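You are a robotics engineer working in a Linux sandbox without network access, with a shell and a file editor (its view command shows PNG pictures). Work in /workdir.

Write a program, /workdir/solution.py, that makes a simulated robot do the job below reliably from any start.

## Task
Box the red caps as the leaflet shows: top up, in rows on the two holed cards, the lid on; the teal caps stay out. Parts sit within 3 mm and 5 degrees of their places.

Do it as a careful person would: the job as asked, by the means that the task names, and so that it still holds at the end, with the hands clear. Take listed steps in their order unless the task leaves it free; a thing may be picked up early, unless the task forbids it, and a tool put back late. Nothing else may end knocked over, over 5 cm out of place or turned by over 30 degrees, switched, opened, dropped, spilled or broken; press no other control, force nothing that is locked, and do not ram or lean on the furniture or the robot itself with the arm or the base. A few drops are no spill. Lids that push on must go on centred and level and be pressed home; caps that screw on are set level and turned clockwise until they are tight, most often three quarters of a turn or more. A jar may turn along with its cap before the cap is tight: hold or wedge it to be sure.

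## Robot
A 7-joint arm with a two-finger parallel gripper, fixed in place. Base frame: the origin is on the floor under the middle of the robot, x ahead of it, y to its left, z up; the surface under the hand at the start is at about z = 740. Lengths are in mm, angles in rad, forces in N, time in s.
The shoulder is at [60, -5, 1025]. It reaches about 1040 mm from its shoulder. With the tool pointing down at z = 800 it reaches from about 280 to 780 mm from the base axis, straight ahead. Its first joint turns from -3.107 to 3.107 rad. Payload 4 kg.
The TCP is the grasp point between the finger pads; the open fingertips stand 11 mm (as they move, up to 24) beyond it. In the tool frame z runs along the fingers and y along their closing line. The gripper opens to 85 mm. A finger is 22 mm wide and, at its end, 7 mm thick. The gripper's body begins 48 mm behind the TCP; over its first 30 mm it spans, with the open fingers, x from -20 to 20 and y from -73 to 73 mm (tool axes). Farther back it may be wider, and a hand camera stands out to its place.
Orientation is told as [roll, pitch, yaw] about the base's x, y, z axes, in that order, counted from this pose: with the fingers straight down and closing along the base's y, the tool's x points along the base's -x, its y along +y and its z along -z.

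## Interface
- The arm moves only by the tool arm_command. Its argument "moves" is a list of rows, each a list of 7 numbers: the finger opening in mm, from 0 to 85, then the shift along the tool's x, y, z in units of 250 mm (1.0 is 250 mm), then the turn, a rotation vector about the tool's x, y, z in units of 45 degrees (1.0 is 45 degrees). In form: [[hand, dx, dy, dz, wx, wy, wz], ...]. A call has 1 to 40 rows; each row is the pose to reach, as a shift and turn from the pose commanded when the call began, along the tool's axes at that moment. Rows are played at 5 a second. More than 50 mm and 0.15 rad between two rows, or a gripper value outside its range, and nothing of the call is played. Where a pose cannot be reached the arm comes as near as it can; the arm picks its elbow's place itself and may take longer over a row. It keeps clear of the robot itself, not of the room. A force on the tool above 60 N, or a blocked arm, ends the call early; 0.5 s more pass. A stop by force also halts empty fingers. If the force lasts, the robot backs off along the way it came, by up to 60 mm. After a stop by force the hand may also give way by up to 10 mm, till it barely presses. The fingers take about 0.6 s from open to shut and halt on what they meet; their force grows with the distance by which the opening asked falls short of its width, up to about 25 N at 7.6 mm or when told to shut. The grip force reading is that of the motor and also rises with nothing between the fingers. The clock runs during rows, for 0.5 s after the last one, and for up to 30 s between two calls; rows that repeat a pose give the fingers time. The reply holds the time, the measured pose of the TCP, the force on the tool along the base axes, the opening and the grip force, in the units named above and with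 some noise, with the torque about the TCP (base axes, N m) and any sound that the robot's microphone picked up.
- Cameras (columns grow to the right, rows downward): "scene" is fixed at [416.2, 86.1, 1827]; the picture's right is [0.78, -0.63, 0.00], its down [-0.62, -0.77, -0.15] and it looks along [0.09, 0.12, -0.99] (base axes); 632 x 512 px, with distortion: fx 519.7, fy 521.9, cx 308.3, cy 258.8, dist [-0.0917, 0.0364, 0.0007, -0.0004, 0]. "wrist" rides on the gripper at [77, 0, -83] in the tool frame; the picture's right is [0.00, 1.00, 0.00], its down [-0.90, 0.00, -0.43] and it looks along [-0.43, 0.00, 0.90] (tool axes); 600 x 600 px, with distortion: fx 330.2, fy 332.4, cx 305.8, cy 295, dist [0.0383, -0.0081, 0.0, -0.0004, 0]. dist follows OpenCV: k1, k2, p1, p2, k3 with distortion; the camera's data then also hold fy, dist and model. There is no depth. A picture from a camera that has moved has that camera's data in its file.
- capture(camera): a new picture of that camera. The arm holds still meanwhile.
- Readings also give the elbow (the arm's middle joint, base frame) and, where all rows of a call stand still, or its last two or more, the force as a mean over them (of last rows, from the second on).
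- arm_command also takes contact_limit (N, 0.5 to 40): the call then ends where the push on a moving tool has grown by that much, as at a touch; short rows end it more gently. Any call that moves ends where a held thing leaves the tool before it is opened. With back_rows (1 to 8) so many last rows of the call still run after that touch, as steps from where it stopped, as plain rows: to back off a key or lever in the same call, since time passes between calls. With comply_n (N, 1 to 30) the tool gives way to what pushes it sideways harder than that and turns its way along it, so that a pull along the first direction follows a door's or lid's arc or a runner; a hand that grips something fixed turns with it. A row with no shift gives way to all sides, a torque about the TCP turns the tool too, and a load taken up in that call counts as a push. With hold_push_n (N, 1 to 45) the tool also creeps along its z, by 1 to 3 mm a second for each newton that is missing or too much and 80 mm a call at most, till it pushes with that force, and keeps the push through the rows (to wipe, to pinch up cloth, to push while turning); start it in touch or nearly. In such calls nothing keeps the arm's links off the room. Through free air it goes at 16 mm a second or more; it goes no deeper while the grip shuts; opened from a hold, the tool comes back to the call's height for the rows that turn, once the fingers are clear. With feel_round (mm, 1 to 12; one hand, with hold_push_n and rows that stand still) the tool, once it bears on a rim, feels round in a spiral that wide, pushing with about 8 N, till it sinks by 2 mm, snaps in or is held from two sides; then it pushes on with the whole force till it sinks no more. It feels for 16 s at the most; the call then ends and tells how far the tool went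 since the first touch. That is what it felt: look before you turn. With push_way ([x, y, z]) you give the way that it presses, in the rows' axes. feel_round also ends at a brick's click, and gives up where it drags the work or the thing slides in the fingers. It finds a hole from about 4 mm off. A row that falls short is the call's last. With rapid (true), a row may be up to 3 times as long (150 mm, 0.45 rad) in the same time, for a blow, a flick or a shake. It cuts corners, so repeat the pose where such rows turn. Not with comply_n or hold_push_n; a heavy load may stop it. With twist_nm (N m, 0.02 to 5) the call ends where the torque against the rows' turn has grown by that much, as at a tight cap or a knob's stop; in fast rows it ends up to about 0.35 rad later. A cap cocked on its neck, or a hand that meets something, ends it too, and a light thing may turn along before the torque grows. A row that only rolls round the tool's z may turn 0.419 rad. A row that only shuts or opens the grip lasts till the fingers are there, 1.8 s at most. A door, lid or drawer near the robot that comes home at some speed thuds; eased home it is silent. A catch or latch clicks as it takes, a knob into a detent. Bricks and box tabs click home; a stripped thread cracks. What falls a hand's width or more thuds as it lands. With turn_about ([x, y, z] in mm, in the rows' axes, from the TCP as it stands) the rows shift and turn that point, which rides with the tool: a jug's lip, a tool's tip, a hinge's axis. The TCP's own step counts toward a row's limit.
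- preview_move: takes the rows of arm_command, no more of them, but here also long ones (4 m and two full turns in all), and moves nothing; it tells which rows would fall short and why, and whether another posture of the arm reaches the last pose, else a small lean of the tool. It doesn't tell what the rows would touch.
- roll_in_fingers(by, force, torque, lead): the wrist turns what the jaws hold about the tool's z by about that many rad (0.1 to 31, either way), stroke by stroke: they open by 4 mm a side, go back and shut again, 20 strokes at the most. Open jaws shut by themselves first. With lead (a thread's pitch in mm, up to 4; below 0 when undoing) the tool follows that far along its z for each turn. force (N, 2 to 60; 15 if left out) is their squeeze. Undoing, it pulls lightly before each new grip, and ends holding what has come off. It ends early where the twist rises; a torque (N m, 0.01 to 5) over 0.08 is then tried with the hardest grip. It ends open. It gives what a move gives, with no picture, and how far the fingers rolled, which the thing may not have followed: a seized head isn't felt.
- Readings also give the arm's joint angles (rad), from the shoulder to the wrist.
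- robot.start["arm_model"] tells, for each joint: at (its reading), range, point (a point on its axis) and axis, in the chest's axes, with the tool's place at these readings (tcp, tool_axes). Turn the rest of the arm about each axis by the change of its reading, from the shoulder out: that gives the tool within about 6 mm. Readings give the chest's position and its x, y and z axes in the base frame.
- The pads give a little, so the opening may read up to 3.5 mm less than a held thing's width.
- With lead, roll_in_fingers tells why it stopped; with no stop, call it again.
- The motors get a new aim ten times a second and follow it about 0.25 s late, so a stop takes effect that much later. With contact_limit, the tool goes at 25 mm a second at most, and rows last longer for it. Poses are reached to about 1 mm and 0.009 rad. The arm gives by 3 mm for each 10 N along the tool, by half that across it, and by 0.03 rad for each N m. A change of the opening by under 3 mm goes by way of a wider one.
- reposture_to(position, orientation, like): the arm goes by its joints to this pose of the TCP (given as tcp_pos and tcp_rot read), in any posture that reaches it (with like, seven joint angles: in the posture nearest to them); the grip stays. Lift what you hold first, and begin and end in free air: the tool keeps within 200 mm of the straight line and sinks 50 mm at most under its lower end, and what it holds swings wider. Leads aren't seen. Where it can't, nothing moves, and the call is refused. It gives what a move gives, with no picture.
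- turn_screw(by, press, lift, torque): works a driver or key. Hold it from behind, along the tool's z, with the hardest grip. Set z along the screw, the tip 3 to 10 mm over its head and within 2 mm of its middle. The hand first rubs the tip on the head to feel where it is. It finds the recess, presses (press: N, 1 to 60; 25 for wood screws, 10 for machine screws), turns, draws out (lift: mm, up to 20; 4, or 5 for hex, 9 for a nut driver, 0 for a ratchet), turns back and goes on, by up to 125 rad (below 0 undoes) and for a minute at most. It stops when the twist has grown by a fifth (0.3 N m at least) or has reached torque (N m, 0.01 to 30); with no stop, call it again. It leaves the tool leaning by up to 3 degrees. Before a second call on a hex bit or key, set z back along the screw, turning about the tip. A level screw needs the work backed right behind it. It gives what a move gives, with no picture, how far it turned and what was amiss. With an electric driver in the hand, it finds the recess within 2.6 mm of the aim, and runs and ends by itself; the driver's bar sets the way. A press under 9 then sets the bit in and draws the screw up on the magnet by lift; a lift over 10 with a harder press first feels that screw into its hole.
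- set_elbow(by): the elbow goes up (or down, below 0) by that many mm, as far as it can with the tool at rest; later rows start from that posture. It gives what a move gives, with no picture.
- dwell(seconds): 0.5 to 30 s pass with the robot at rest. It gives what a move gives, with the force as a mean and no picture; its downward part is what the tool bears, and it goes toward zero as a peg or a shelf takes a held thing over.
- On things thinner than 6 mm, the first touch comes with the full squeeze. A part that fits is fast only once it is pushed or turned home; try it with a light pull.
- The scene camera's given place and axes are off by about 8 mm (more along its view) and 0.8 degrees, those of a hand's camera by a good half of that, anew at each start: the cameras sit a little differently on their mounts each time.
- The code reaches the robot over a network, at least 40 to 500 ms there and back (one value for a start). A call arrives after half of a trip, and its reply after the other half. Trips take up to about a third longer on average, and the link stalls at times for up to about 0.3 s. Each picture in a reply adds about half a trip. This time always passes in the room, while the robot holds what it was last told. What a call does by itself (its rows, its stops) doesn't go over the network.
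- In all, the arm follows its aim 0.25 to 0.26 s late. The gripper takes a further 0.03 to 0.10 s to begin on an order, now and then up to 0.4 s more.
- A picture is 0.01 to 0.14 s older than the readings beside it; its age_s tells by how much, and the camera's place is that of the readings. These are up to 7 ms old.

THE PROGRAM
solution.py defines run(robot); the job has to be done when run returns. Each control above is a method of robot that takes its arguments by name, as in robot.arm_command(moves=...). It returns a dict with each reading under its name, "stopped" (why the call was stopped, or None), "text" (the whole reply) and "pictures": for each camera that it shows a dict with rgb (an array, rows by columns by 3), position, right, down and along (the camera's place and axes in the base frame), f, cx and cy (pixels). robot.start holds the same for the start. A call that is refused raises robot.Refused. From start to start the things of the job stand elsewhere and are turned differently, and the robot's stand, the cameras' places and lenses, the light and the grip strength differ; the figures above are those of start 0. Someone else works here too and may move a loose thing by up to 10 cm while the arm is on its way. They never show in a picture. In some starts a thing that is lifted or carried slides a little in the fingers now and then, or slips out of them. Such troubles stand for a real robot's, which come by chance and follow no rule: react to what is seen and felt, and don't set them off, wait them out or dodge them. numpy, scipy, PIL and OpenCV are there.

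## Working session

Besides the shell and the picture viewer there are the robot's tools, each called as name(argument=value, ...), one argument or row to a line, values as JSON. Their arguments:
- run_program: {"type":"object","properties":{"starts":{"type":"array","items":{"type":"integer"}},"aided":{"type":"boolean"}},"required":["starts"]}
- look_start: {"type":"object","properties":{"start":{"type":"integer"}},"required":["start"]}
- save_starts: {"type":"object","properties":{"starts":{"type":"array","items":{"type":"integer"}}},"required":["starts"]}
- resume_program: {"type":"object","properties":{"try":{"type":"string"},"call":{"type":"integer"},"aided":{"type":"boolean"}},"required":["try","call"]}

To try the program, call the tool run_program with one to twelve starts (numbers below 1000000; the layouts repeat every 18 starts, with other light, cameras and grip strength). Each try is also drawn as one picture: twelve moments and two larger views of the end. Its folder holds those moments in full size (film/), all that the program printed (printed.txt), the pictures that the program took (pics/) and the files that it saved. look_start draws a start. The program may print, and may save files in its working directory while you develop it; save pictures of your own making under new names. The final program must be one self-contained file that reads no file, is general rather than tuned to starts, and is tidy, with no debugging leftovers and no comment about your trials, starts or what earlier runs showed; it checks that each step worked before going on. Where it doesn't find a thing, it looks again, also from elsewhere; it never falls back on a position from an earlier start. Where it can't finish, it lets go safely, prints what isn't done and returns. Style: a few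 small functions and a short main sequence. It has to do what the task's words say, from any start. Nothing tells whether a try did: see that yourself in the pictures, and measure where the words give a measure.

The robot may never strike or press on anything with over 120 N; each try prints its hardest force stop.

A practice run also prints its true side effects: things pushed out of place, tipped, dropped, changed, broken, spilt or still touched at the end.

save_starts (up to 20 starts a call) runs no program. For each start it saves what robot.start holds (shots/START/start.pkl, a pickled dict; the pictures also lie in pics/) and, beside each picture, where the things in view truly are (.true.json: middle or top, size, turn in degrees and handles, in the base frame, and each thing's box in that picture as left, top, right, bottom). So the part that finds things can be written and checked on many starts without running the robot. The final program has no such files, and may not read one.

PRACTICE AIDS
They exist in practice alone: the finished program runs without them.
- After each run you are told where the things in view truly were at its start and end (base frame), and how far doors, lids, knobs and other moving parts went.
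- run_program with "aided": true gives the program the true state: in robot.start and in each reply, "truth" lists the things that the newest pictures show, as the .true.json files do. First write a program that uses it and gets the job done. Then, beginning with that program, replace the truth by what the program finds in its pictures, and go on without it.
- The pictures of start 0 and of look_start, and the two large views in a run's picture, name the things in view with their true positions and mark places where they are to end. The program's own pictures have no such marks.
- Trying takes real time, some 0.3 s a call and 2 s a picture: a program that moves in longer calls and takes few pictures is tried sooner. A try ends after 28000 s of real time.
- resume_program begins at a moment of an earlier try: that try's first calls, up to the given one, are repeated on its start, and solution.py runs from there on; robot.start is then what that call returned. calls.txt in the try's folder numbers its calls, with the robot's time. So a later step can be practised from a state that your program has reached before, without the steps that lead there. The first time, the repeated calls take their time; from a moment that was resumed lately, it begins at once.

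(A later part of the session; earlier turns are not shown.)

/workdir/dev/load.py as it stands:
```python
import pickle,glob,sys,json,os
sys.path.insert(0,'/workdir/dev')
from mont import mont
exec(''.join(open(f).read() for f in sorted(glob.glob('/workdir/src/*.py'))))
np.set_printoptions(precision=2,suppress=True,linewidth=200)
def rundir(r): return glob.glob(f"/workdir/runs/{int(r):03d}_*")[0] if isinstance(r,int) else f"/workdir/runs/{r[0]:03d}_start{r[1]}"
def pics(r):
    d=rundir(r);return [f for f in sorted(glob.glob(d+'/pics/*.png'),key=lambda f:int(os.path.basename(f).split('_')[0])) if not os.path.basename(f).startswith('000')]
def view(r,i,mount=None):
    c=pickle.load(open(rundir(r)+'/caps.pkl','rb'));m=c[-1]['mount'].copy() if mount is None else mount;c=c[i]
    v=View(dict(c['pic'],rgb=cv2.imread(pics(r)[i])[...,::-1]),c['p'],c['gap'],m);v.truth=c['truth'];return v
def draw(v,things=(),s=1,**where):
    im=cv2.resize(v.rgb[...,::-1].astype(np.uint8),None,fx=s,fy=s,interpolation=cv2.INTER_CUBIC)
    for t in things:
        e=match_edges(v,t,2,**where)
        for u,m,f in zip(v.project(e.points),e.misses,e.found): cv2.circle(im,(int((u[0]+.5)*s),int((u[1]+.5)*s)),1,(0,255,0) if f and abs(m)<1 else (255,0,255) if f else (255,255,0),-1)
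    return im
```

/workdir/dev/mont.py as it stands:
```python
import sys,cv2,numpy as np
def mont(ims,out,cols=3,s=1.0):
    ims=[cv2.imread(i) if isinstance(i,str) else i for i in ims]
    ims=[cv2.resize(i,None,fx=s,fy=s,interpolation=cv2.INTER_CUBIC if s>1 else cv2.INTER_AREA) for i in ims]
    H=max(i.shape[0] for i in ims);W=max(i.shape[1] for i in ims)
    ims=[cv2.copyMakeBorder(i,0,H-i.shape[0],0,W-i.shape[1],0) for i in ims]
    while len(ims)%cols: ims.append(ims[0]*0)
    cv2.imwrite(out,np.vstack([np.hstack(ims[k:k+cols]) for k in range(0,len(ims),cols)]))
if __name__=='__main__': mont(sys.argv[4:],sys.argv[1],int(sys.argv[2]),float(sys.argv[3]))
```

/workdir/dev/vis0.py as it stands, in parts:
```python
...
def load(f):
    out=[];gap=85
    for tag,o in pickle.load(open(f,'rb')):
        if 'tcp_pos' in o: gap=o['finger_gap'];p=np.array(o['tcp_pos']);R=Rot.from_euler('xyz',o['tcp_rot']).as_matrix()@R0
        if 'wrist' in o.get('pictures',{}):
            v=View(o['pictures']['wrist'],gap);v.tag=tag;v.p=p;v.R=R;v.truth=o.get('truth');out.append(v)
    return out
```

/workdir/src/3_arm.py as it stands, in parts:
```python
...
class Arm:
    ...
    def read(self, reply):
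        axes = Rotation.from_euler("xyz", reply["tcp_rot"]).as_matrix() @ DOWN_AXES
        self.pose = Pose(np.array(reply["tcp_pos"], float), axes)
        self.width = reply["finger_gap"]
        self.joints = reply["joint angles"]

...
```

run_program(
  starts=[4,5,6,7,8,9,10,15],
  aided=true,
)

```text
start 4: the program ran to its end; ended at 1016 s after 571 calls; force stops 0; side effects: none; picture: runs/007_start4/film.png
truly, at the start (base frame, mm): cap carton middle [567.0, 263.0, 767.0], turned -93.0 degrees; holed card middle [780.0, 528.0, 752.0], turned -73.0 degrees; drained cap middle [378.0, 511.0, 750.0], turned -174.0 degrees; drained cap middle [489.0, 638.0, 750.0], turned -88.0 degrees; drained cap middle [414.0, 586.0, 750.0], turned -42.0 degrees; drained cap middle [580.0, 644.0, 750.0], turned -64.0 degrees; drained cap middle [379.0, 339.0, 750.0], turned 158.0 degrees; drained cap middle [442.0, 307.0, 750.0], turned -50.0 degrees; drained cap middle [549.0, 497.0, 754.0], turned 127.0 degrees; drained cap middle [554.0, 556.0, 754.0], turned -85.0 degrees; holed card middle [757.0, 83.0, 752.0], turned -92.0 degrees; drained cap middle [459.0, 208.0, 750.0], turned -143.0 degrees; drained cap middle [582.0, 90.0, 754.0], turned -141.0 degrees; drained cap middle [388.0, -42.0, 750.0], turned -173.0 degrees; drained cap middle [629.0, -90.0, 750.0], turned -155.0 degrees; drained cap middle [643.0, 78.0, 754.0], turned -54.0 degrees
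truly, at the end (base frame, mm): carton lid middle [569.0, 265.0, 799.0], turned -92.0 degrees; drained cap middle [522.0, 65.0, 754.0], turned -50.0 degrees; draining tray middle [575.0, 65.0, 746.0], turned -90.0 degrees; drained cap middle [574.0, 442.0, 754.0], turned 110.0 degrees; draining tray middle [575.0, 495.0, 746.0], turned -90.0 degrees; cap packing leaflet middle [938.0, 199.0, 873.0], turned -89.0 degrees
Done.

start 5: the program ran to its end; ended at 815 s after 453 calls; force stops 0; side effects: none; picture: runs/007_start5/film.png
truly, at the start (base frame, mm): cap carton middle [557.0, 106.0, 767.0], turned -91.0 degrees; holed card middle [752.0, 339.0, 752.0], turned -85.0 degrees; drained cap middle [628.0, 310.0, 754.0], turned 110.0 degrees; drained cap middle [582.0, 463.0, 750.0], turned 7.0 degrees; drained cap middle [581.0, 374.0, 754.0], turned -132.0 degrees; drained cap middle [510.0, 401.0, 754.0], turned 18.0 degrees; drained cap middle [365.0, 283.0, 750.0], turned 139.0 degrees; drained cap middle [665.0, 515.0, 750.0], turned -9.0 degrees; drained cap middle [412.0, 457.0, 750.0], turned 107.0 degrees; drained cap middle [377.0, 366.0, 750.0], turned 87.0 degrees; holed card middle [777.0, -204.0, 752.0], turned 180.0 degrees; drained cap middle [590.0, -231.0, 750.0], turned 150.0 degrees; drained cap middle [428.0, -130.0, 750.0], turned -147.0 degrees; drained cap middle [401.0, 200.0, 750.0], turned -164.0 degrees; drained cap middle [780.0, -53.0, 750.0], turned -11.0 degrees; drained cap middle [636.0, -38.0, 754.0], turned -82.0 degrees
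truly, at the end (base frame, mm): carton lid middle [556.0, 107.0, 798.0], turned -91.0 degrees; drained cap middle [522.0, -85.0, 754.0], turned -50.0 degrees; draining tray middle [575.0, -85.0, 746.0], turned -90.0 degrees; drained cap middle [574.0, 292.0, 754.0], turned 110.0 degrees; draining tray middle [575.0, 345.0, 746.0], turned -90.0 degrees; cap packing leaflet middle [934.0, 130.0, 873.0], turned -90.0 degrees
Done.

start 6: the program ran to its end; ended at 117 s after 51 calls; force stops 0; side effects: none; picture: runs/007_start6/film.png
truly, at the start (base frame, mm): cap carton middle [574.0, 119.0, 767.0], turned -95.0 degrees; holed card middle [748.0, 338.0, 752.0], turned -88.0 degrees; drained cap middle [372.0, 378.0, 750.0], turned -41.0 degrees; drained cap middle [588.0, 403.0, 754.0], turned -24.0 degrees; drained cap middle [523.0, 276.0, 754.0], turned -166.0 degrees; drained cap middle [766.0, 466.0, 750.0], turned -52.0 degrees; drained cap middle [577.0, 347.0, 754.0], turned 70.0 degrees; drained cap middle [365.0, 293.0, 750.0], turned -59.0 degrees; drained cap middle [701.0, 465.0, 750.0], turned 170.0 degrees; drained cap middle [422.0, 469.0, 750.0], turned 1.0 degrees; holed card middle [757.0, -85.0, 752.0], turned -88.0 degrees; drained cap middle [430.0, 269.0, 750.0], turned 26.0 degrees; drained cap middle [695.0, -219.0, 750.0], turned -92.0 degrees; drained cap middle [462.0, -223.0, 750.0], turned 46.0 degrees; drained cap middle [431.0, -136.0, 750.0], turned 41.0 degrees; drained cap middle [433.0, 195.0, 750.0], turned -44.0 degrees
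truly, at the end (base frame, mm): cap carton middle [541.0, 156.0, 767.0], turned -96.0 degrees; holed card middle [748.0, 338.0, 752.0], turned -88.0 degrees; drained cap middle [372.0, 378.0, 750.0], turned -41.0 degrees; drained cap middle [588.0, 403.0, 754.0], turned -24.0 degrees; drained cap middle [523.0, 276.0, 754.0], turned -166.0 degrees; drained cap middle [766.0, 466.0, 750.0], turned -52.0 degrees; drained cap middle [577.0, 347.0, 754.0], turned 70.0 degrees; drained cap middle [365.0, 293.0, 750.0], turned -59.0 degrees; drained cap middle [701.0, 465.0, 750.0], turned 170.0 degrees; drained cap middle [422.0, 469.0, 750.0], turned 1.0 degrees; holed card middle [633.0, 35.0, 786.0], turned -85.0 degrees; drained cap middle [430.0, 269.0, 750.0], turned 26.0 degrees; drained cap middle [695.0, -219.0, 750.0], turned -92.0 degrees; drained cap middle [462.0, -223.0, 750.0], turned 46.0 degrees; drained cap middle [431.0, -136.0, 750.0], turned 41.0 degrees; drained cap middle [433.0, 195.0, 750.0], turned -44.0 degrees
Not done: Slipped()

start 7: the program ran to its end; ended at 784 s after 442 calls; force stops 0; side effects: none; picture: runs/007_start7/film.png
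truly, at the start (base frame, mm): cap carton middle [573.0, 190.0, 767.0], turned -93.0 degrees; holed card middle [756.0, 390.0, 752.0], turned -91.0 degrees; drained cap middle [471.0, 332.0, 750.0], turned 75.0 degrees; drained cap middle [563.0, 561.0, 750.0], turned -29.0 degrees; drained cap middle [367.0, 284.0, 750.0], turned -99.0 degrees; drained cap middle [567.0, 409.0, 754.0], turned 59.0 degrees; drained cap middle [641.0, 438.0, 754.0], turned 127.0 degrees; drained cap middle [683.0, 526.0, 750.0], turned 4.0 degrees; drained cap middle [619.0, 505.0, 750.0], turned 14.0 degrees; drained cap middle [656.0, 362.0, 754.0], turned 167.0 degrees; holed card middle [747.0, -59.0, 752.0], turned -96.0 degrees; drained cap middle [425.0, 320.0, 750.0], turned 120.0 degrees; drained cap middle [657.0, -212.0, 750.0], turned 165.0 degrees; drained cap middle [578.0, -172.0, 750.0], turned 12.0 degrees; drained cap middle [356.0, 38.0, 750.0], turned 168.0 degrees; drained cap middle [428.0, 94.0, 750.0], turned -70.0 degrees
truly, at the end (base frame, mm): cap carton middle [573.0, 190.0, 767.0], turned -93.0 degrees; carton lid middle [574.0, 190.0, 798.0], turned -93.0 degrees; drained cap middle [584.0, 336.0, 754.0], turned 109.0 degrees; drained cap middle [522.0, -35.0, 754.0], turned -50.0 degrees; draining tray middle [575.0, -35.0, 746.0], turned -90.0 degrees; draining tray middle [586.0, 389.0, 746.0], turned -91.0 degrees; cap packing leaflet middle [934.0, 180.0, 873.0], turned -90.0 degrees
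Done.

start 8: the program ran to its end; ended at 817 s after 455 calls; force stops 0; side effects: none; picture: runs/007_start8/film.png
truly, at the start (base frame, mm): cap carton middle [566.0, -108.0, 767.0], turned -91.0 degrees; holed card middle [766.0, 102.0, 752.0], turned -91.0 degrees; drained cap middle [536.0, 133.0, 754.0], turned -90.0 degrees; drained cap middle [652.0, 134.0, 754.0], turned -79.0 degrees; drained cap middle [781.0, 225.0, 750.0], turned 45.0 degrees; drained cap middle [383.0, 81.0, 750.0], turned -12.0 degrees; drained cap middle [357.0, 18.0, 750.0], turned 22.0 degrees; drained cap middle [453.0, 187.0, 750.0], turned 16.0 degrees; drained cap middle [653.0, 65.0, 754.0], turned 176.0 degrees; drained cap middle [328.0, -79.0, 750.0], turned -143.0 degrees; holed card middle [756.0, -310.0, 752.0], turned -88.0 degrees; drained cap middle [383.0, -145.0, 750.0], turned -41.0 degrees; drained cap middle [462.0, -475.0, 750.0], turned 178.0 degrees; drained cap middle [664.0, -468.0, 750.0], turned -90.0 degrees; drained cap middle [635.0, -311.0, 754.0], turned -71.0 degrees; drained cap middle [562.0, -461.0, 750.0], turned -109.0 degrees
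truly, at the end (base frame, mm): carton lid middle [565.0, -107.0, 798.0], turned -90.0 degrees; drained cap middle [585.0, 29.0, 754.0], turned 110.0 degrees; draining tray middle [586.0, 82.0, 746.0], turned -90.0 degrees; drained cap middle [529.0, -319.0, 754.0], turned -53.0 degrees; draining tray middle [582.0, -321.0, 746.0], turned -93.0 degrees; cap packing leaflet middle [943.0, -125.0, 873.0], turned -90.0 degrees
Done.

start 9: the program ran to its end; ended at 755 s after 475 calls; force stops 0; side effects: none; picture: runs/007_start9/film.png
truly, at the start (base frame, mm): cap carton middle [575.0, 87.0, 767.0], turned -90.0 degrees; holed card middle [749.0, 292.0, 752.0], turned -88.0 degrees; drained cap middle [620.0, 306.0, 754.0], turned -171.0 degrees; drained cap middle [537.0, 294.0, 754.0], turned -20.0 degrees; drained cap middle [377.0, 286.0, 750.0], turned -67.0 degrees; drained cap middle [740.0, 425.0, 750.0], turned 169.0 degrees; drained cap middle [485.0, 407.0, 750.0], turned 116.0 degrees; drained cap middle [351.0, 138.0, 750.0], turned 133.0 degrees; drained cap middle [512.0, 472.0, 750.0], turned 19.0 degrees; drained cap middle [612.0, 359.0, 754.0], turned 75.0 degrees; holed card middle [757.0, -135.0, 752.0], turned -88.0 degrees; drained cap middle [365.0, -22.0, 750.0], turned 10.0 degrees; drained cap middle [410.0, -205.0, 750.0], turned 25.0 degrees; drained cap middle [638.0, -312.0, 750.0], turned -88.0 degrees; drained cap middle [645.0, -148.0, 754.0], turned -105.0 degrees; drained cap middle [474.0, -259.0, 750.0], turned 153.0 degrees
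truly, at the end (base frame, mm): carton lid middle [575.0, 87.0, 798.0], turned -90.0 degrees; drained cap middle [574.0, 242.0, 754.0], turned 110.0 degrees; drained cap middle [527.0, -133.0, 754.0], turned -48.0 degrees; draining tray middle [580.0, -132.0, 746.0], turned -88.0 degrees; draining tray middle [575.0, 295.0, 746.0], turned -90.0 degrees; cap packing leaflet middle [938.0, 95.0, 873.0], turned -89.0 degrees
Done.

start 10: the program ran to its end; ended at 925 s after 469 calls; force stops 0; side effects: cb cap is still touched; picture: runs/007_start10/film.png
truly, at the start (base frame, mm): cap carton middle [552.0, 252.0, 767.0], turned 6.0 degrees; holed card middle [753.0, 454.0, 752.0], turned -100.0 degrees; drained cap middle [628.0, 583.0, 750.0], turned -145.0 degrees; drained cap middle [355.0, 425.0, 750.0], turned -156.0 degrees; drained cap middle [391.0, 488.0, 750.0], turned -177.0 degrees; drained cap middle [574.0, 448.0, 754.0], turned -14.0 degrees; drained cap middle [761.0, 583.0, 750.0], turned 93.0 degrees; drained cap middle [441.0, 573.0, 750.0], turned -107.0 degrees; drained cap middle [644.0, 418.0, 754.0], turned -30.0 degrees; drained cap middle [335.0, 360.0, 750.0], turned -100.0 degrees; holed card middle [742.0, -9.0, 752.0], turned -88.0 degrees; drained cap middle [606.0, -128.0, 750.0], turned 36.0 degrees; drained cap middle [639.0, 126.0, 750.0], turned 31.0 degrees; drained cap middle [389.0, 312.0, 750.0], turned -145.0 degrees; drained cap middle [514.0, 71.0, 754.0], turned -101.0 degrees; drained cap middle [392.0, 220.0, 750.0], turned -135.0 degrees
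truly, at the end (base frame, mm): cap carton middle [554.0, 253.0, 767.0], turned 6.0 degrees; holed card middle [554.0, 253.0, 779.0], turned 6.0 degrees; drained cap middle [535.0, 225.0, 780.0], turned -135.0 degrees; drained cap middle [606.0, 285.0, 780.0], turned -175.0 degrees; drained cap middle [394.0, 208.0, 906.0], turned 89.0 degrees; drained cap middle [530.0, 277.0, 780.0], turned -107.0 degrees; drained cap middle [577.0, 229.0, 780.0], turned -4.0 degrees; drained cap middle [611.0, 233.0, 780.0], turned 37.0 degrees; drained cap middle [495.0, 273.0, 780.0], turned -66.0 degrees; drained cap middle [571.0, 280.0, 780.0], turned 114.0 degrees; carton lid middle [747.0, 230.0, 760.0], turned -89.0 degrees; drained cap middle [522.0, 15.0, 754.0], turned -50.0 degrees; drained cap middle [574.0, 392.0, 754.0], turned 110.0 degrees; draining tray middle [575.0, 15.0, 746.0], turned -90.0 degrees; draining tray middle [575.0, 445.0, 746.0], turned -90.0 degrees
Not done: Trouble('the arm did not get where it had to go')

start 15: the program ran to its end; ended at 994 s after 572 calls; force stops 0; side effects: none; picture: runs/007_start15/film.png
truly, at the start (base frame, mm): cap carton middle [448.0, 116.0, 767.0], turned 167.0 degrees; holed card middle [808.0, 373.0, 752.0], turned -94.0 degrees; drained cap middle [571.0, 502.0, 750.0], turned -116.0 degrees; drained cap middle [675.0, 295.0, 754.0], turned -165.0 degrees; drained cap middle [536.0, 230.0, 750.0], turned 91.0 degrees; drained cap middle [682.0, 356.0, 754.0], turned 24.0 degrees; drained cap middle [638.0, 118.0, 750.0], turned 131.0 degrees; drained cap middle [700.0, 489.0, 750.0], turned -122.0 degrees; drained cap middle [415.0, 266.0, 750.0], turned -93.0 degrees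; drained cap middle [642.0, 514.0, 750.0], turned -106.0 degrees; holed card middle [827.0, -152.0, 752.0], turned -96.0 degrees; drained cap middle [392.0, -58.0, 750.0], turned -46.0 degrees; drained cap middle [686.0, -56.0, 754.0], turned -157.0 degrees; drained cap middle [618.0, 42.0, 750.0], turned 149.0 degrees; drained cap middle [454.0, 2.0, 750.0], turned 8.0 degrees; drained cap middle [721.0, -240.0, 750.0], turned 23.0 degrees
truly, at the end (base frame, mm): cap carton middle [450.0, 118.0, 767.0], turned 167.0 degrees; carton lid middle [450.0, 118.0, 798.0], turned -13.0 degrees; drained cap middle [572.0, -85.0, 754.0], turned -50.0 degrees; drained cap middle [624.0, 292.0, 754.0], turned 110.0 degrees; draining tray middle [625.0, -85.0, 746.0], turned -90.0 degrees; draining tray middle [625.0, 345.0, 746.0], turned -90.0 degrees
Done.
```

```bash
cd /workdir; for d in runs/007_*; do echo == $d; grep -hE "put_aside|relocate|recount|KEY|False|raised|REPOST|LID|real|survey|Error" $d/dbg.txt | cut -c1-150; done
```

```text
== runs/007_start10
[1 8s]   REPOSTURE from [-0.4  0.3 -1.   1.6  0.3  1.3  2.5]
[27 82s] survey mount [-5.8  1.1 -1.4] [ 6.2 -0.7 -8.2] table 740.1 caps 16 others 4
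[402 793s] put_aside done; caps 3
[434 856s] put_aside done; caps 2
[466 920s]   KEY out of reach, approached as far as the arm can row 17 (row 17: joint 4 at its end (1 is at the shoulder); short by 30.0 mm and 0.0 ra
[467 922s]   KEY out of reach, approached as far as the arm can row 1 (row 1: joint 4 at its end (1 is at the shoulder); short by 30.0 mm and 0.0 rad)
[468 924s]   REPOSTURE from [ 0.   0.5 -0.7  2.5 -0.6 -0.5  0.6]
[469 925s]   KEY out of reach, approached as far as the arm can row 1 (row 1: joint 4 at its end (1 is at the shoulder); short by 16.0 mm and 0.0 rad)
[469 925s] put_aside raised Trouble('the arm did not get where it had to go')
[469 925s] seat_cap raised Trouble('the arm did not get where it had to go')
[469 925s] real 1230
== runs/007_start15
[1 8s]   REPOSTURE from [ 0.1  0.4  0.8  1.4 -0.3  1.5 -2.5]
[27 75s] survey mount [ 0.7 -3.1 -2.9] [1.7 0.2 2.8] table 740.1 caps 16 others 5
[419 730s] put_aside done; caps 4
[456 794s] put_aside done; caps 3
[489 852s] put_aside done; caps 2
[523 912s] put_aside done; caps 1
[536 934s] refit card False ag 0.00 [450.7 116.9 767.8] r[ -0.1  -0.2 -13. ] true [450.0, 117.0, 779.0] -13.0 tilt 0
[536 934s] measure_card False [ 1.  -0.3 28.3] r[-0.1 -0.2  0.2]
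[572 993s] close_lid LID [-0.2  1.1 38.5] r[   0.2    0.1 -180. ]
[572 993s] real 1338
== runs/007_start4
[1 6s]   REPOSTURE from [ 1.3  0.2  0.   1.4 -0.   1.5  1.8]
[27 76s] survey mount [ 1.3 -3.9  7.3] [-2.8  4.8 -4. ] table 740.1 caps 16 others 4
[272 498s] set_down False err [0.9 1.2 2.4] card
[288 523s] set_down False err [1.1 0.3 2.3] card
[306 550s] set_down False err [0.1 0.8 2.6] card
[315 564s] set_down False err [0.2 0.1 1.9] card
[458 812s] put_aside done; caps 3
[491 872s] put_aside done; caps 2
[525 935s] put_aside done; caps 1
[571 1016s] close_lid LID [ 0.3  0.9 38.7] r[   0.2   -0.1 -179.2]
[571 1016s] real 1398
== runs/007_start5
[1 8s]   REPOSTURE from [ 0.1  0.4 -0.6  1.4  0.2  1.4  2.5]
[27 76s] survey mount [-4.1 -4.3 -6.3] [-10.6  -5.   -1.1] table 740.3 caps 16 others 4
[375 677s] put_aside done; caps 2
[408 737s] put_aside done; caps 1
[419 756s] refit card False ag 0.00 [555.1 107.2 768.4] r[  0.1   0.1 -91.1] true [555.0, 107.0, 779.0] -91.0 tilt 0
[419 756s] measure_card False [-0.4  0.1 28.2] r[ 0.1  0.1 -0.1]
[453 814s] close_lid LID [-0.4  1.2 38.1] r[  0.   -0.1 179.8]
[453 814s] real 1140
== runs/007_start6
[1 8s]   REPOSTURE from [ 0.1  0.3 -0.6  1.5  0.1  1.5  2.5]
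[27 75s] survey mount [-0.3 -2.3  5.2] [-2.2 -3.2  4.3] table 741.0 caps 16 others 4
[36 95s] lay_card raised Slipped()
[51 117s] real 195
== runs/007_start7
[1 8s]   REPOSTURE from [-0.   0.3 -0.6  1.6  0.2  1.3  2.5]
[27 74s] survey mount [0.5 5.  5.9] [ 3.1  1.5 -3.7] table 740.3 caps 16 others 4
[308 550s] put_aside done; caps 4
[340 607s] put_aside done; caps 3
[375 666s] put_aside done; caps 2
[404 718s] put_aside done; caps 1
[414 736s] refit card False ag 0.00 [572.8 191.2 768.1] r[  0.    0.2 -93.2] true [573.0, 191.0, 779.0] -93.0 tilt 0
[414 736s] measure_card False [-1.   0.1 28.2] r[ 0.   0.2 -0.1]
[442 784s] close_lid LID [-0.   1.  38.4] r[ -0.1  -0.  179.8]
[442 784s] real 1054
== runs/007_start8
[1 9s]   REPOSTURE from [ 0.2  0.1  0.6  1.6 -0.1  1.4 -2.7]
[27 76s] survey mount [-0.4 -5.9 -5.5] [-6.5 -5.5  0.9] table 740.1 caps 15 others 5
[368 661s] put_aside done; caps 1
[402 717s] recount_caps done; caps 1
[413 742s] put_aside done; caps 1
[424 762s] refit card False ag 0.00 [ 565.4 -109.4  768. ] r[  0.1  -0.2 -90.5] true [566.0, -109.0, 779.0] -90.0 tilt 0
[424 762s] measure_card False [ 1.  -0.3 28.2] r[ 0.1 -0.2  0.1]
[455 816s] close_lid LID [-0.6 -0.2 38.5] r[ -0.1   0.2 180. ]
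[455 816s] real 1098
== runs/007_start9
[1 7s]   REPOSTURE from [ 0.8  0.3 -0.1  1.6  0.   1.3  2.3]
[27 71s] survey mount [0.9 1.7 2.7] [-2.3 -1.5  0.8] table 740.7 caps 16 others 4
[423 676s] put_aside done; caps 1
[433 692s] refit card False ag 0.00 [574.5  86.9 768.3] r[  0.1  -0.  -90.4] true [574.0, 87.0, 779.0] -90.0 tilt 0
[433 692s] measure_card False [ 0.  -0.4 28. ] r[ 0.1 -0.  -0.2]
[475 755s] close_lid LID [-0.1  0.7 38.3] r[  -0.2    0.1 -179.8]
[475 755s] real 1059
```

View /workdir/runs/007_start4/film.png

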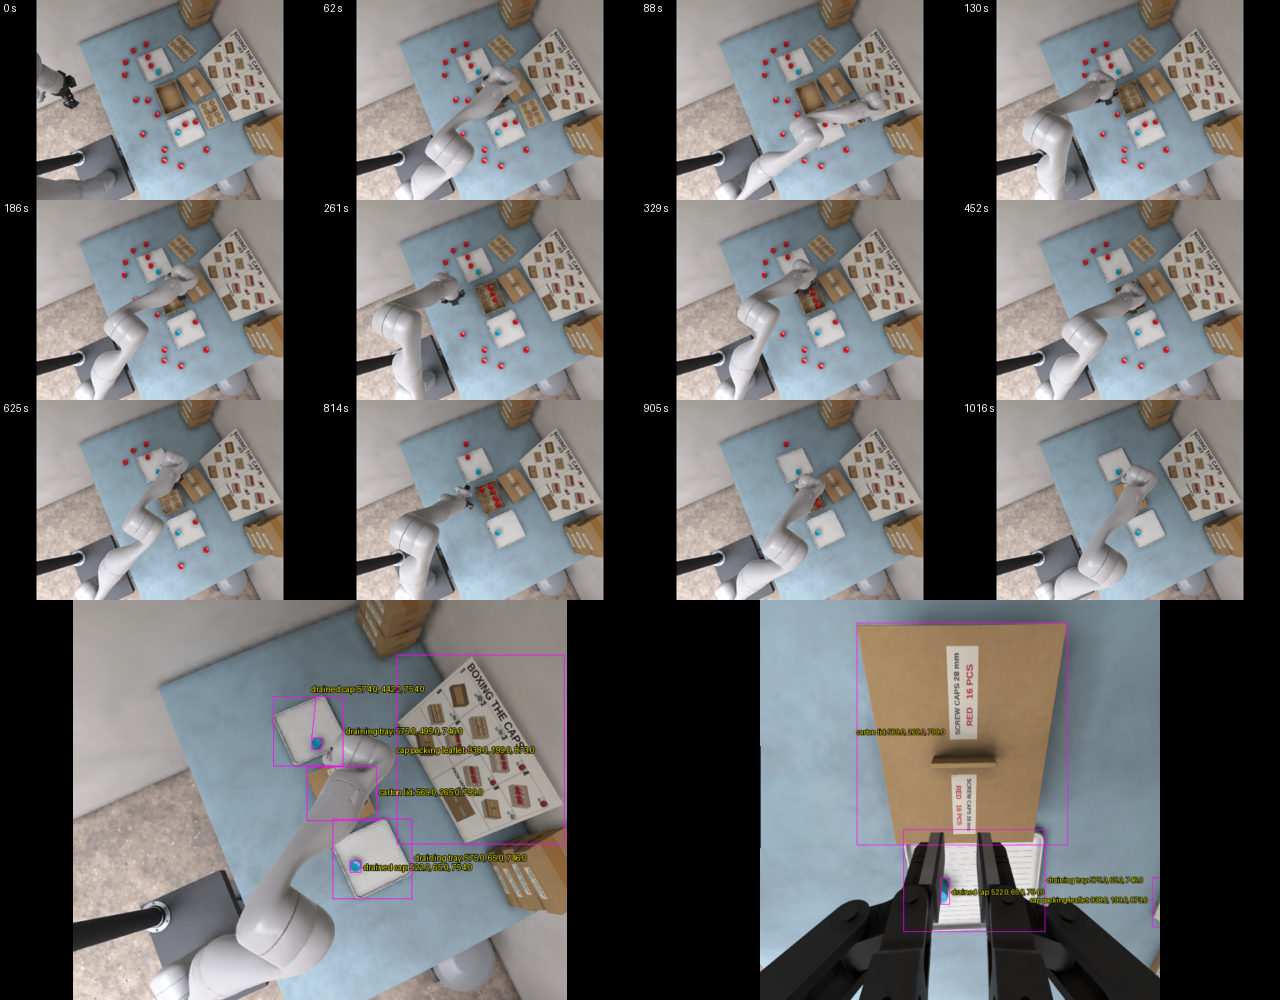

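```bash
cd /workdir; grep -vE "^    " runs/007_start6/dbg.txt | tail -14 | cut -c1-250; cat > /tmp/a.py <<'E'
exec(open('/workdir/dev/load.py').read())
p=pics((7,6))
mont([p[8]]+p[-5:],'v/a.png',3,0.75)
E
python3 /tmp/a.py
```

```text
[27 75s] survey mount [-0.3 -2.3  5.2] [-2.2 -3.2  4.3] table 741.0 caps 16 others 4
[31 84s]   pic 8 [756.  -85.7 829.2] q [-0.   1.1  0.4  0.6 -0.4  1.4  0.3]
[31 84s] refit card True ag 0.99 [756.9 -85.  741.1] r[-0. -0. 92.] true [757.0, -85.0, 752.0] -88.0 tilt 0
[33 88s]   settle 1.0 [-0.6 -1.   0.3][-3 -2  0] > [-0.8 -0.5 -0.2][2 6 0]
[35 91s] close_on True card err [ 0.2 -0.6  0.7] w 4.2 head 2 lean 2
[36 95s]   STOP stopped in row 15: the held thing left the tool; the commanded pose is [522.3, 122.0, 869.1] F [-0.9, -0.2, -2.4] gap 0.0
[36 95s] lay_card raised Slipped()
[38 97s]   pic 9 [523.2 121.8 920.8] q [ 0.6  0.5  0.6  1.6 -0.3  1.  -0.1]
[42 102s]   pic 10 [ 460.9 -118.6 1092.3] q [ 0.4  0.2  0.8  1.5 -0.2  1.4 -0. ]
[45 107s]   pic 11 [ 606.1  -91.9 1082.7] q [-0.1  0.5  0.5  1.1 -0.5  1.5  1.4]
[48 112s]   pic 12 [ 595.   331.2 1081.2] q [ 1.   0.7  0.8  0.8 -0.3  1.5 -0.8]
[51 117s]   pic 13 [ 440.1  358.4 1088.4] q [ 1.1  0.4  0.5  1.2 -0.2  1.4  0.1]
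[51 117s] [('holed card', [633.0, 35.0, 786.0], 30)]
[51 117s] real 195
```

View /workdir/v/a.png

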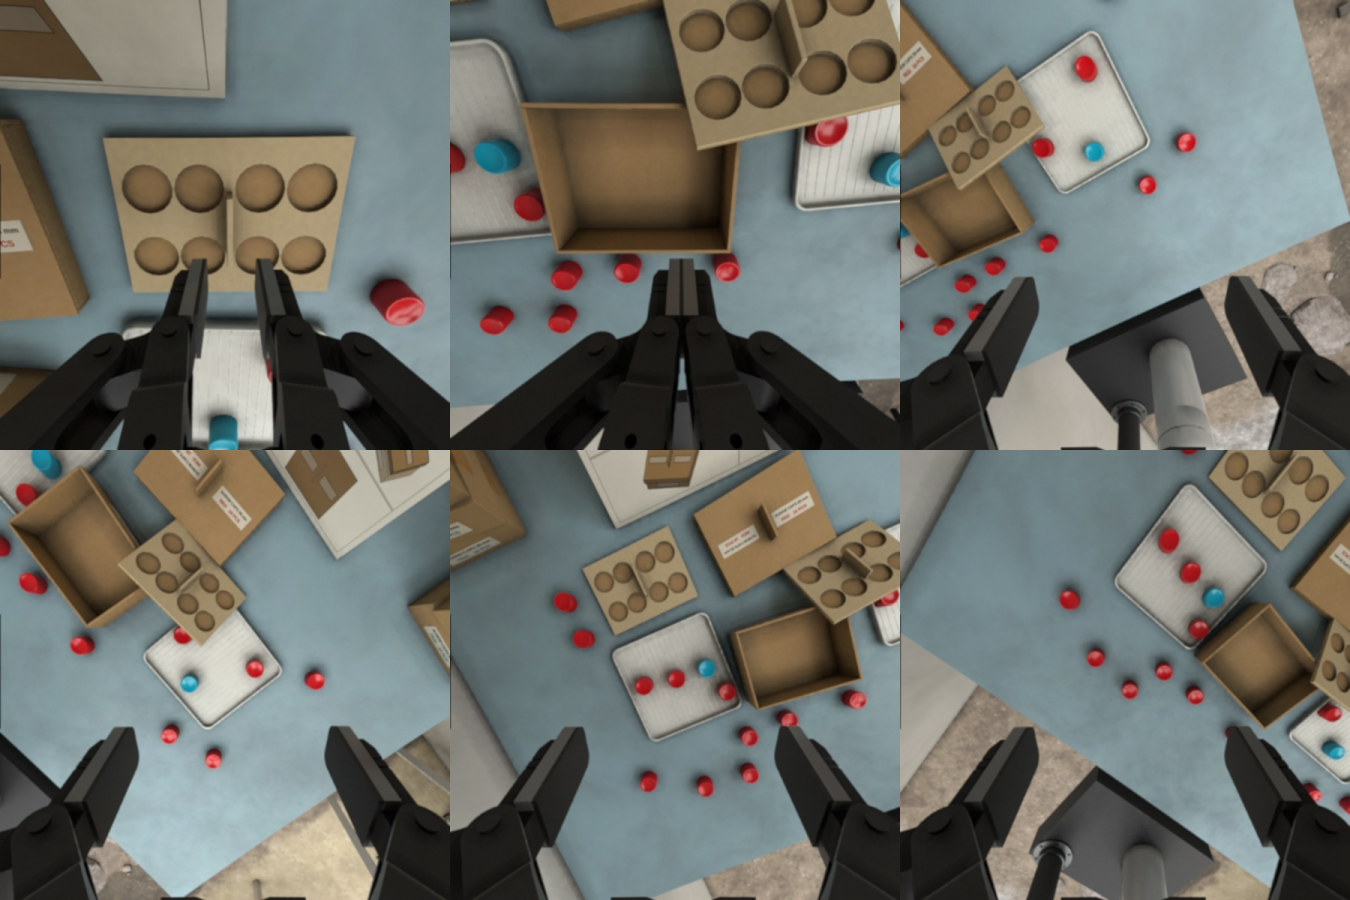

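```bash
cd /workdir; awk '/SEATED 8/{f=1} /SEATED 9/{f=0} f' runs/007_start4/dbg.txt | sed 's/\[ */[/g; s/  */ /g' | cut -c1-190 | head -52; echo; tail -16 runs/007_start7/dbg.txt | sed 's/\[ */[/g; s/  */ /g' | cut -c1-190
```

```text
[255 466s] seat_cap SEATED 8 (55.5, -26.0) off [-1.1 0.4 6.9]
[259 474s] pic 35 [769.9 525.3 832.4] q [0.9 1.3 0.6 0.6 -0.4 0.8 -0.4]
[259 474s] refit card True ag 1.00 [779.8 528.2 740.4] r[-0. 0. 106.6] true [780.0, 528.0, 752.0] -73.0 tilt 0
[261 478s] settle 1.0 [-2.4 1.6 0.7][1 1 3] > [0.3 -0. 0.2][1 1 3]
[263 482s] close_on True card err [0.5 0.3 0.7] w 4.1 head 17 lean 38
[266 488s] pic 36 [487.1 263.7 846. ] q [1.4 0.7 0.8 2.2 -0.4 0. -0.5]
[266 488s] refit card True ag 0.89 [495. 263.4 810.2] r[0.2 -0.4 87.1] true [495.0, 263.0, 822.0] -93.0 tilt 0
[266 488s] measure_grip [-15.7 0.1 33.2] r[-142.1 0.1 -89.9]
[266 488s] refit carton True ag 0.99 [564.2 263.2 739.6] r[0. -0. -93.3] true [564.0, 263.0, 767.0] -93.0 tilt 0
[269 493s] settle 0.6 [0.2 -1.9 1.6][4 0 4] > [-0.3 -0.1 0.3][4 0 4]
[271 496s] settle 0.6 [-1.7 0.6 -2.1][4 0 4] > [0.2 0.4 -0. ][4 0 4]
[272 498s] STOP stopped in row 4: the force on the tool changed by as much as was aske [557.1, 265.0, 805.5] F [0.1, 0.8, 1.2] gap 4.1
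[272 498s] set_down False err [0.9 1.2 2.4] card
[275 502s] pic 37 [487.2 266. 844.4] q [1.5 0.7 0.9 2.1 -0.4 0. -0.6]
[275 502s] refit card True ag 0.91 [495.2 265.3 808.6] r[0. -0. 86.6] true [495.0, 265.0, 820.0] -93.0 tilt 0
[275 502s] measure_grip [-15.7 -0. 33.2] r[-142.1 0.5 -89.9]
[275 502s] refit carton True ag 0.99 [564.6 263.2 739.6] r[0. -0. -92.7] true [565.0, 263.0, 767.0] -93.0 tilt 0
[283 514s] settle 0.6 [-1.1 1.3 -0.4][-5 3 1] > [0.7 -0.5 -0.4][-5 3 0] > [0.8 0.1 -0.2][4 -1 2] > [-0.1 0.8 0.6][4 -1 2] > [0.5 0. 0.5][-5 3 -7] > [-0.7 -0.8 0.1][4 -1 1] > [-0. 0.5 -0.1][2
[287 521s] settle 0.6 [-0.2 -2.3 0.2][-6 3 0] > [-0.2 0.6 0.4][-6 3 0] > [-0.6 -0.3 -0.5][2 0 0] > [-0.3 0.4 -0.5][2 0 0]
[288 523s] STOP stopped in row 5: the force on the tool changed by as much as was aske [557.6, 264.2, 805.5] F [0.6, 0.2, 1.4] gap 4.1
[288 523s] set_down False err [1.1 0.3 2.3] card
[291 527s] pic 38 [485.2 266.3 844.7] q [1.5 0.7 0.9 2.1 -0.3 0. -0.6]
[291 527s] refit card True ag 0.92 [493.1 265.5 808.9] r[0.2 0.2 87.3] true [493.0, 266.0, 820.0] -93.0 tilt 0
[291 527s] measure_grip [-15.6 -0. 33.2] r[-142.1 0.5 -89.9]
[291 527s] refit carton True ag 0.97 [565.1 262.6 739.6] r[0. -0. -92.8] true [565.0, 263.0, 767.0] -93.0 tilt 0
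[300 540s] settle 0.6 [-0.6 -0.4 -0.3][-4 3 0] > [-0.6 -0.3 -0.2][-4 3 0] > [0.7 -0. -0.4][4 1 -7] > [-0.3 0.8 0.7][0 -8 2] > [0.3 -0.5 0.8][-5 3 1] > [0.5 0.4 -0. ][4 1 1] > [-0.1 -0.4 -1.2
[305 548s] settle 0.6 [0.6 1.1 0.3][-5 3 1] > [0.2 0.2 -0.6][-4 5 2] > [-1.2 -0.3 0.3][4 1 -7] > [0.2 0.2 0.3][0 -7 2] > [-0.3 0.1 -0.2][3 1 1]
[306 550s] STOP stopped in row 5: the force on the tool changed by as much as was aske [557.2, 264.0, 805.7] F [0.2, -0.6, 1.6] gap 4.1
[306 550s] set_down False err [0.1 0.8 2.6] card
[309 554s] pic 39 [486.6 265.3 844.4] q [1.4 0.7 0.9 2.1 -0.3 0. -0.6]
[309 554s] refit card True ag 0.92 [494.4 264.5 808.5] r[0.3 0.2 86.9] true [494.0, 265.0, 820.0] -93.0 tilt 0
[309 554s] measure_grip [-15.6 -0. 33.2] r[-142.2 0.5 -89.9]
[309 554s] refit carton True ag 0.98 [565.2 263. 739.8] r[0. -0. -92.6] true [565.0, 263.0, 767.0] -93.0 tilt 0
[312 559s] settle 0.6 [1. -0.4 0.9][-3 5 -8] > [0.2 0. -0.2][-3 5 1]
[314 563s] settle 0.6 [-1.8 -0.1 -1.7][-1 5 1] > [0. 0.3 -0.6][-3 5 1]
[315 564s] STOP stopped in row 5: the force on the tool changed by as much as was aske [557.5, 263.8, 805.2] F [-1.5, -0.9, 0.8] gap 4.1
[315 564s] set_down False err [0.2 0.1 1.9] card
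[318 568s] pic 40 [485.2 266.1 845.6] q [1.4 0.7 0.9 2.1 -0.3 0.1 -0.6]
[318 568s] refit card True ag 0.93 [492.8 265.1 809.7] r[0.4 0.6 87.6] true [493.0, 265.0, 821.0] -92.0 tilt 1
[318 568s] measure_grip [-15.6 -0. 33.2] r[-142.4 0.4 -89.9]
[318 568s] refit carton True ag 0.98 [565.2 263.5 739.7] r[0. -0. -92.8] true [565.0, 263.0, 767.0] -93.0 tilt 0
[325 580s] settle 0.6 [-0.7 1.4 -1.7][-9 11 5] > [-0.3 -0.4 0.3][0 7 5] > [-0.3 -0.4 0.7][-5 -2 -5] > [0.5 0.2 -0. ][3 -5 3] > [0.6 0.7 0.6][0 3 -2] > [0.1 -0. 0.5][0 3 -2]
[328 584s] settle 0.6 [-0.7 -1.2 -1. ][-7 6 8] > [0. -0.1 0.2][-7 6 -2] > [0.1 0.3 0.1][0 3 -2]
[329 586s] STOP stopped in row 6: the force on the tool changed by as much as was aske [558.2, 264.4, 803.4] F [-0.1, -0.2, 1.6] gap 4.1
[329 586s] set_down True err [0.9 0.3 0.2] card
[333 594s] pic 41 [563.3 229.4 881.8] q [0.3 0.8 -0.3 1.3 0.2 1.1 0.9]
[333 594s] refit carton True ag 1.00 [565.2 263.5 739.7] r[0. -0. -92.8] true [565.0, 264.0, 767.0] -93.0 tilt 0
[333 594s] refit card True ag 0.98 [565.8 264.2 767.9] r[-0. 0.1 -93. ] true [566.0, 264.0, 779.0] -93.0 tilt 0
[333 594s] measure_card True [-0.8 0.6 28.2] r[-0. 0.1 -0.2]
[333 594s] lay_card done; caps 8
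[337 601s] pic 42 [387.3 -43.5 825.2] q [-0.4 0.5 -0.3 2.2 0.3 0.5 1.4]
[337 601s] refit cap True ag 0.98 [388.2 -42.1 739.8] r[0. 0. 7.8] true [388.0, -42.0, 750.0] -173.0 tilt 0

[426 755s] pic 66 [738.4 192.4 841.8] q [0.3 1.1 -0.1 0.6 0.1 1.4 -0.3]
[426 755s] refit lid True ag 1.00 [738.7 191.8 740.2] r[-0. 0. 91.4]
[427 758s] settle 1.0 [0.3 0.4 0. ][2 -1 1]
[429 761s] close_on True lid err [-0.6 0.3 0.2] w 4.0 head 1 lean 2
[432 766s] pic 67 [522.6 192.6 855.9] q [0.4 0.6 -0. 1.6 0.1 0.8 -0.5]
[432 766s] refit lid True ag 0.70 [523.3 192.5 809. ] r[-0.2 0. 87.3]
[432 766s] measure_grip [-1.1 0.1 46.8] r[-177.9 -0.1 -90.1]
[432 766s] refit carton True ag 0.98 [572.6 190.1 739.9] r[0. -0. -93.1] true [573.0, 190.0, 767.0] -93.0 tilt 0
[434 769s] settle 0.6 [-0.5 -0.3 0. ][-1 -2 -1]
[436 772s] settle 0.6 [0. 1.1 0.9][-1 -2 -1] > [0.2 -0.2 0. ][-1 -2 -1]
[437 774s] STOP stopped in row 6: the force on the tool changed by as much as was aske [572.5, 190.1, 824.7] F [-1.4, -0.2, 1.5] gap 4.0
[437 774s] set_down True err [0.4 -0. -0.6] lid
[442 784s] pic 68 [571.6 161.6 904.8] q [0. 0.7 -0.5 1.4 0.3 1.1 1. ]
[442 784s] refit lid True ag 1.00 [573.6 190.1 778.4] r[-0.1 -0. 86.7]
[442 784s] close_lid LID [-0. 1. 38.4] r[-0.1 -0. 179.8]
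[442 784s] real 1054
```

```bash
cd /workdir; cat > dev/stats.py <<'E'
import re,sys,glob,numpy as np
np.set_printoptions(precision=2,suppress=True,linewidth=200)
def vec(s): return np.array(s.split(),float)
for d in sorted(glob.glob(f'/workdir/runs/{sys.argv[1]}_*')):
    t=open(d+'/dbg.txt').read()
    off=np.array([vec(m) for m in re.findall(r'SEATED.*off \[(.*?)\]',t)]).reshape(-1,3)
    err=np.array([vec(m) for m in re.findall(r'set_down True err \[(.*?)\] cap',t)]).reshape(-1,3)
    ag=[float(m) for m in re.findall(r'refit cap \w+ ag (\S+).*\n.*SEATED',t)]
    ag2=[float(m) for m in re.findall(r'refit cap \w+ ag (\S+).*\n.*measure_grip',t)]
    agc=[float(m) for m in re.findall(r'refit carton True ag (\S+)',t)]
    agh=[float(m) for m in re.findall(r'refit cap True ag (\S+) \[\S+ +\S+ +74[0-5]| 73\d',t) if m]
    if len(off): print(d[-8:],'n',len(off),'maxoff %.1f'%np.hypot(*off[:,:2].T).max(),'zerr',err[:,2].min(),err[:,2].max(),'ag top',min(ag),'held',min(ag2),'carton',min(agc),'hover',min(agh))
E
python3 dev/stats.py 007
```

```text
_start10 n 15 maxoff 2.0 zerr -0.4 0.3 ag top 0.74 held 0.97 carton 0.78 hover 0.75
_start15 n 16 maxoff 2.7 zerr -1.1 -0.0 ag top 0.68 held 1.0 carton 0.82 hover 0.79
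7_start4 n 16 maxoff 3.7 zerr -3.8 0.4 ag top 0.61 held 0.85 carton 0.82 hover 0.87
7_start5 n 16 maxoff 1.7 zerr -0.8 -0.1 ag top 0.64 held 0.89 carton 0.83 hover 0.93
7_start7 n 16 maxoff 2.5 zerr -3.8 0.4 ag top 0.61 held 0.7 carton 0.85 hover 0.67
7_start8 n 16 maxoff 3.0 zerr -1.9 -0.5 ag top 0.69 held 1.0 carton 0.98 hover 0.93
7_start9 n 16 maxoff 2.1 zerr -0.8 0.2 ag top 0.64 held 0.97 carton 0.88 hover 0.59
```

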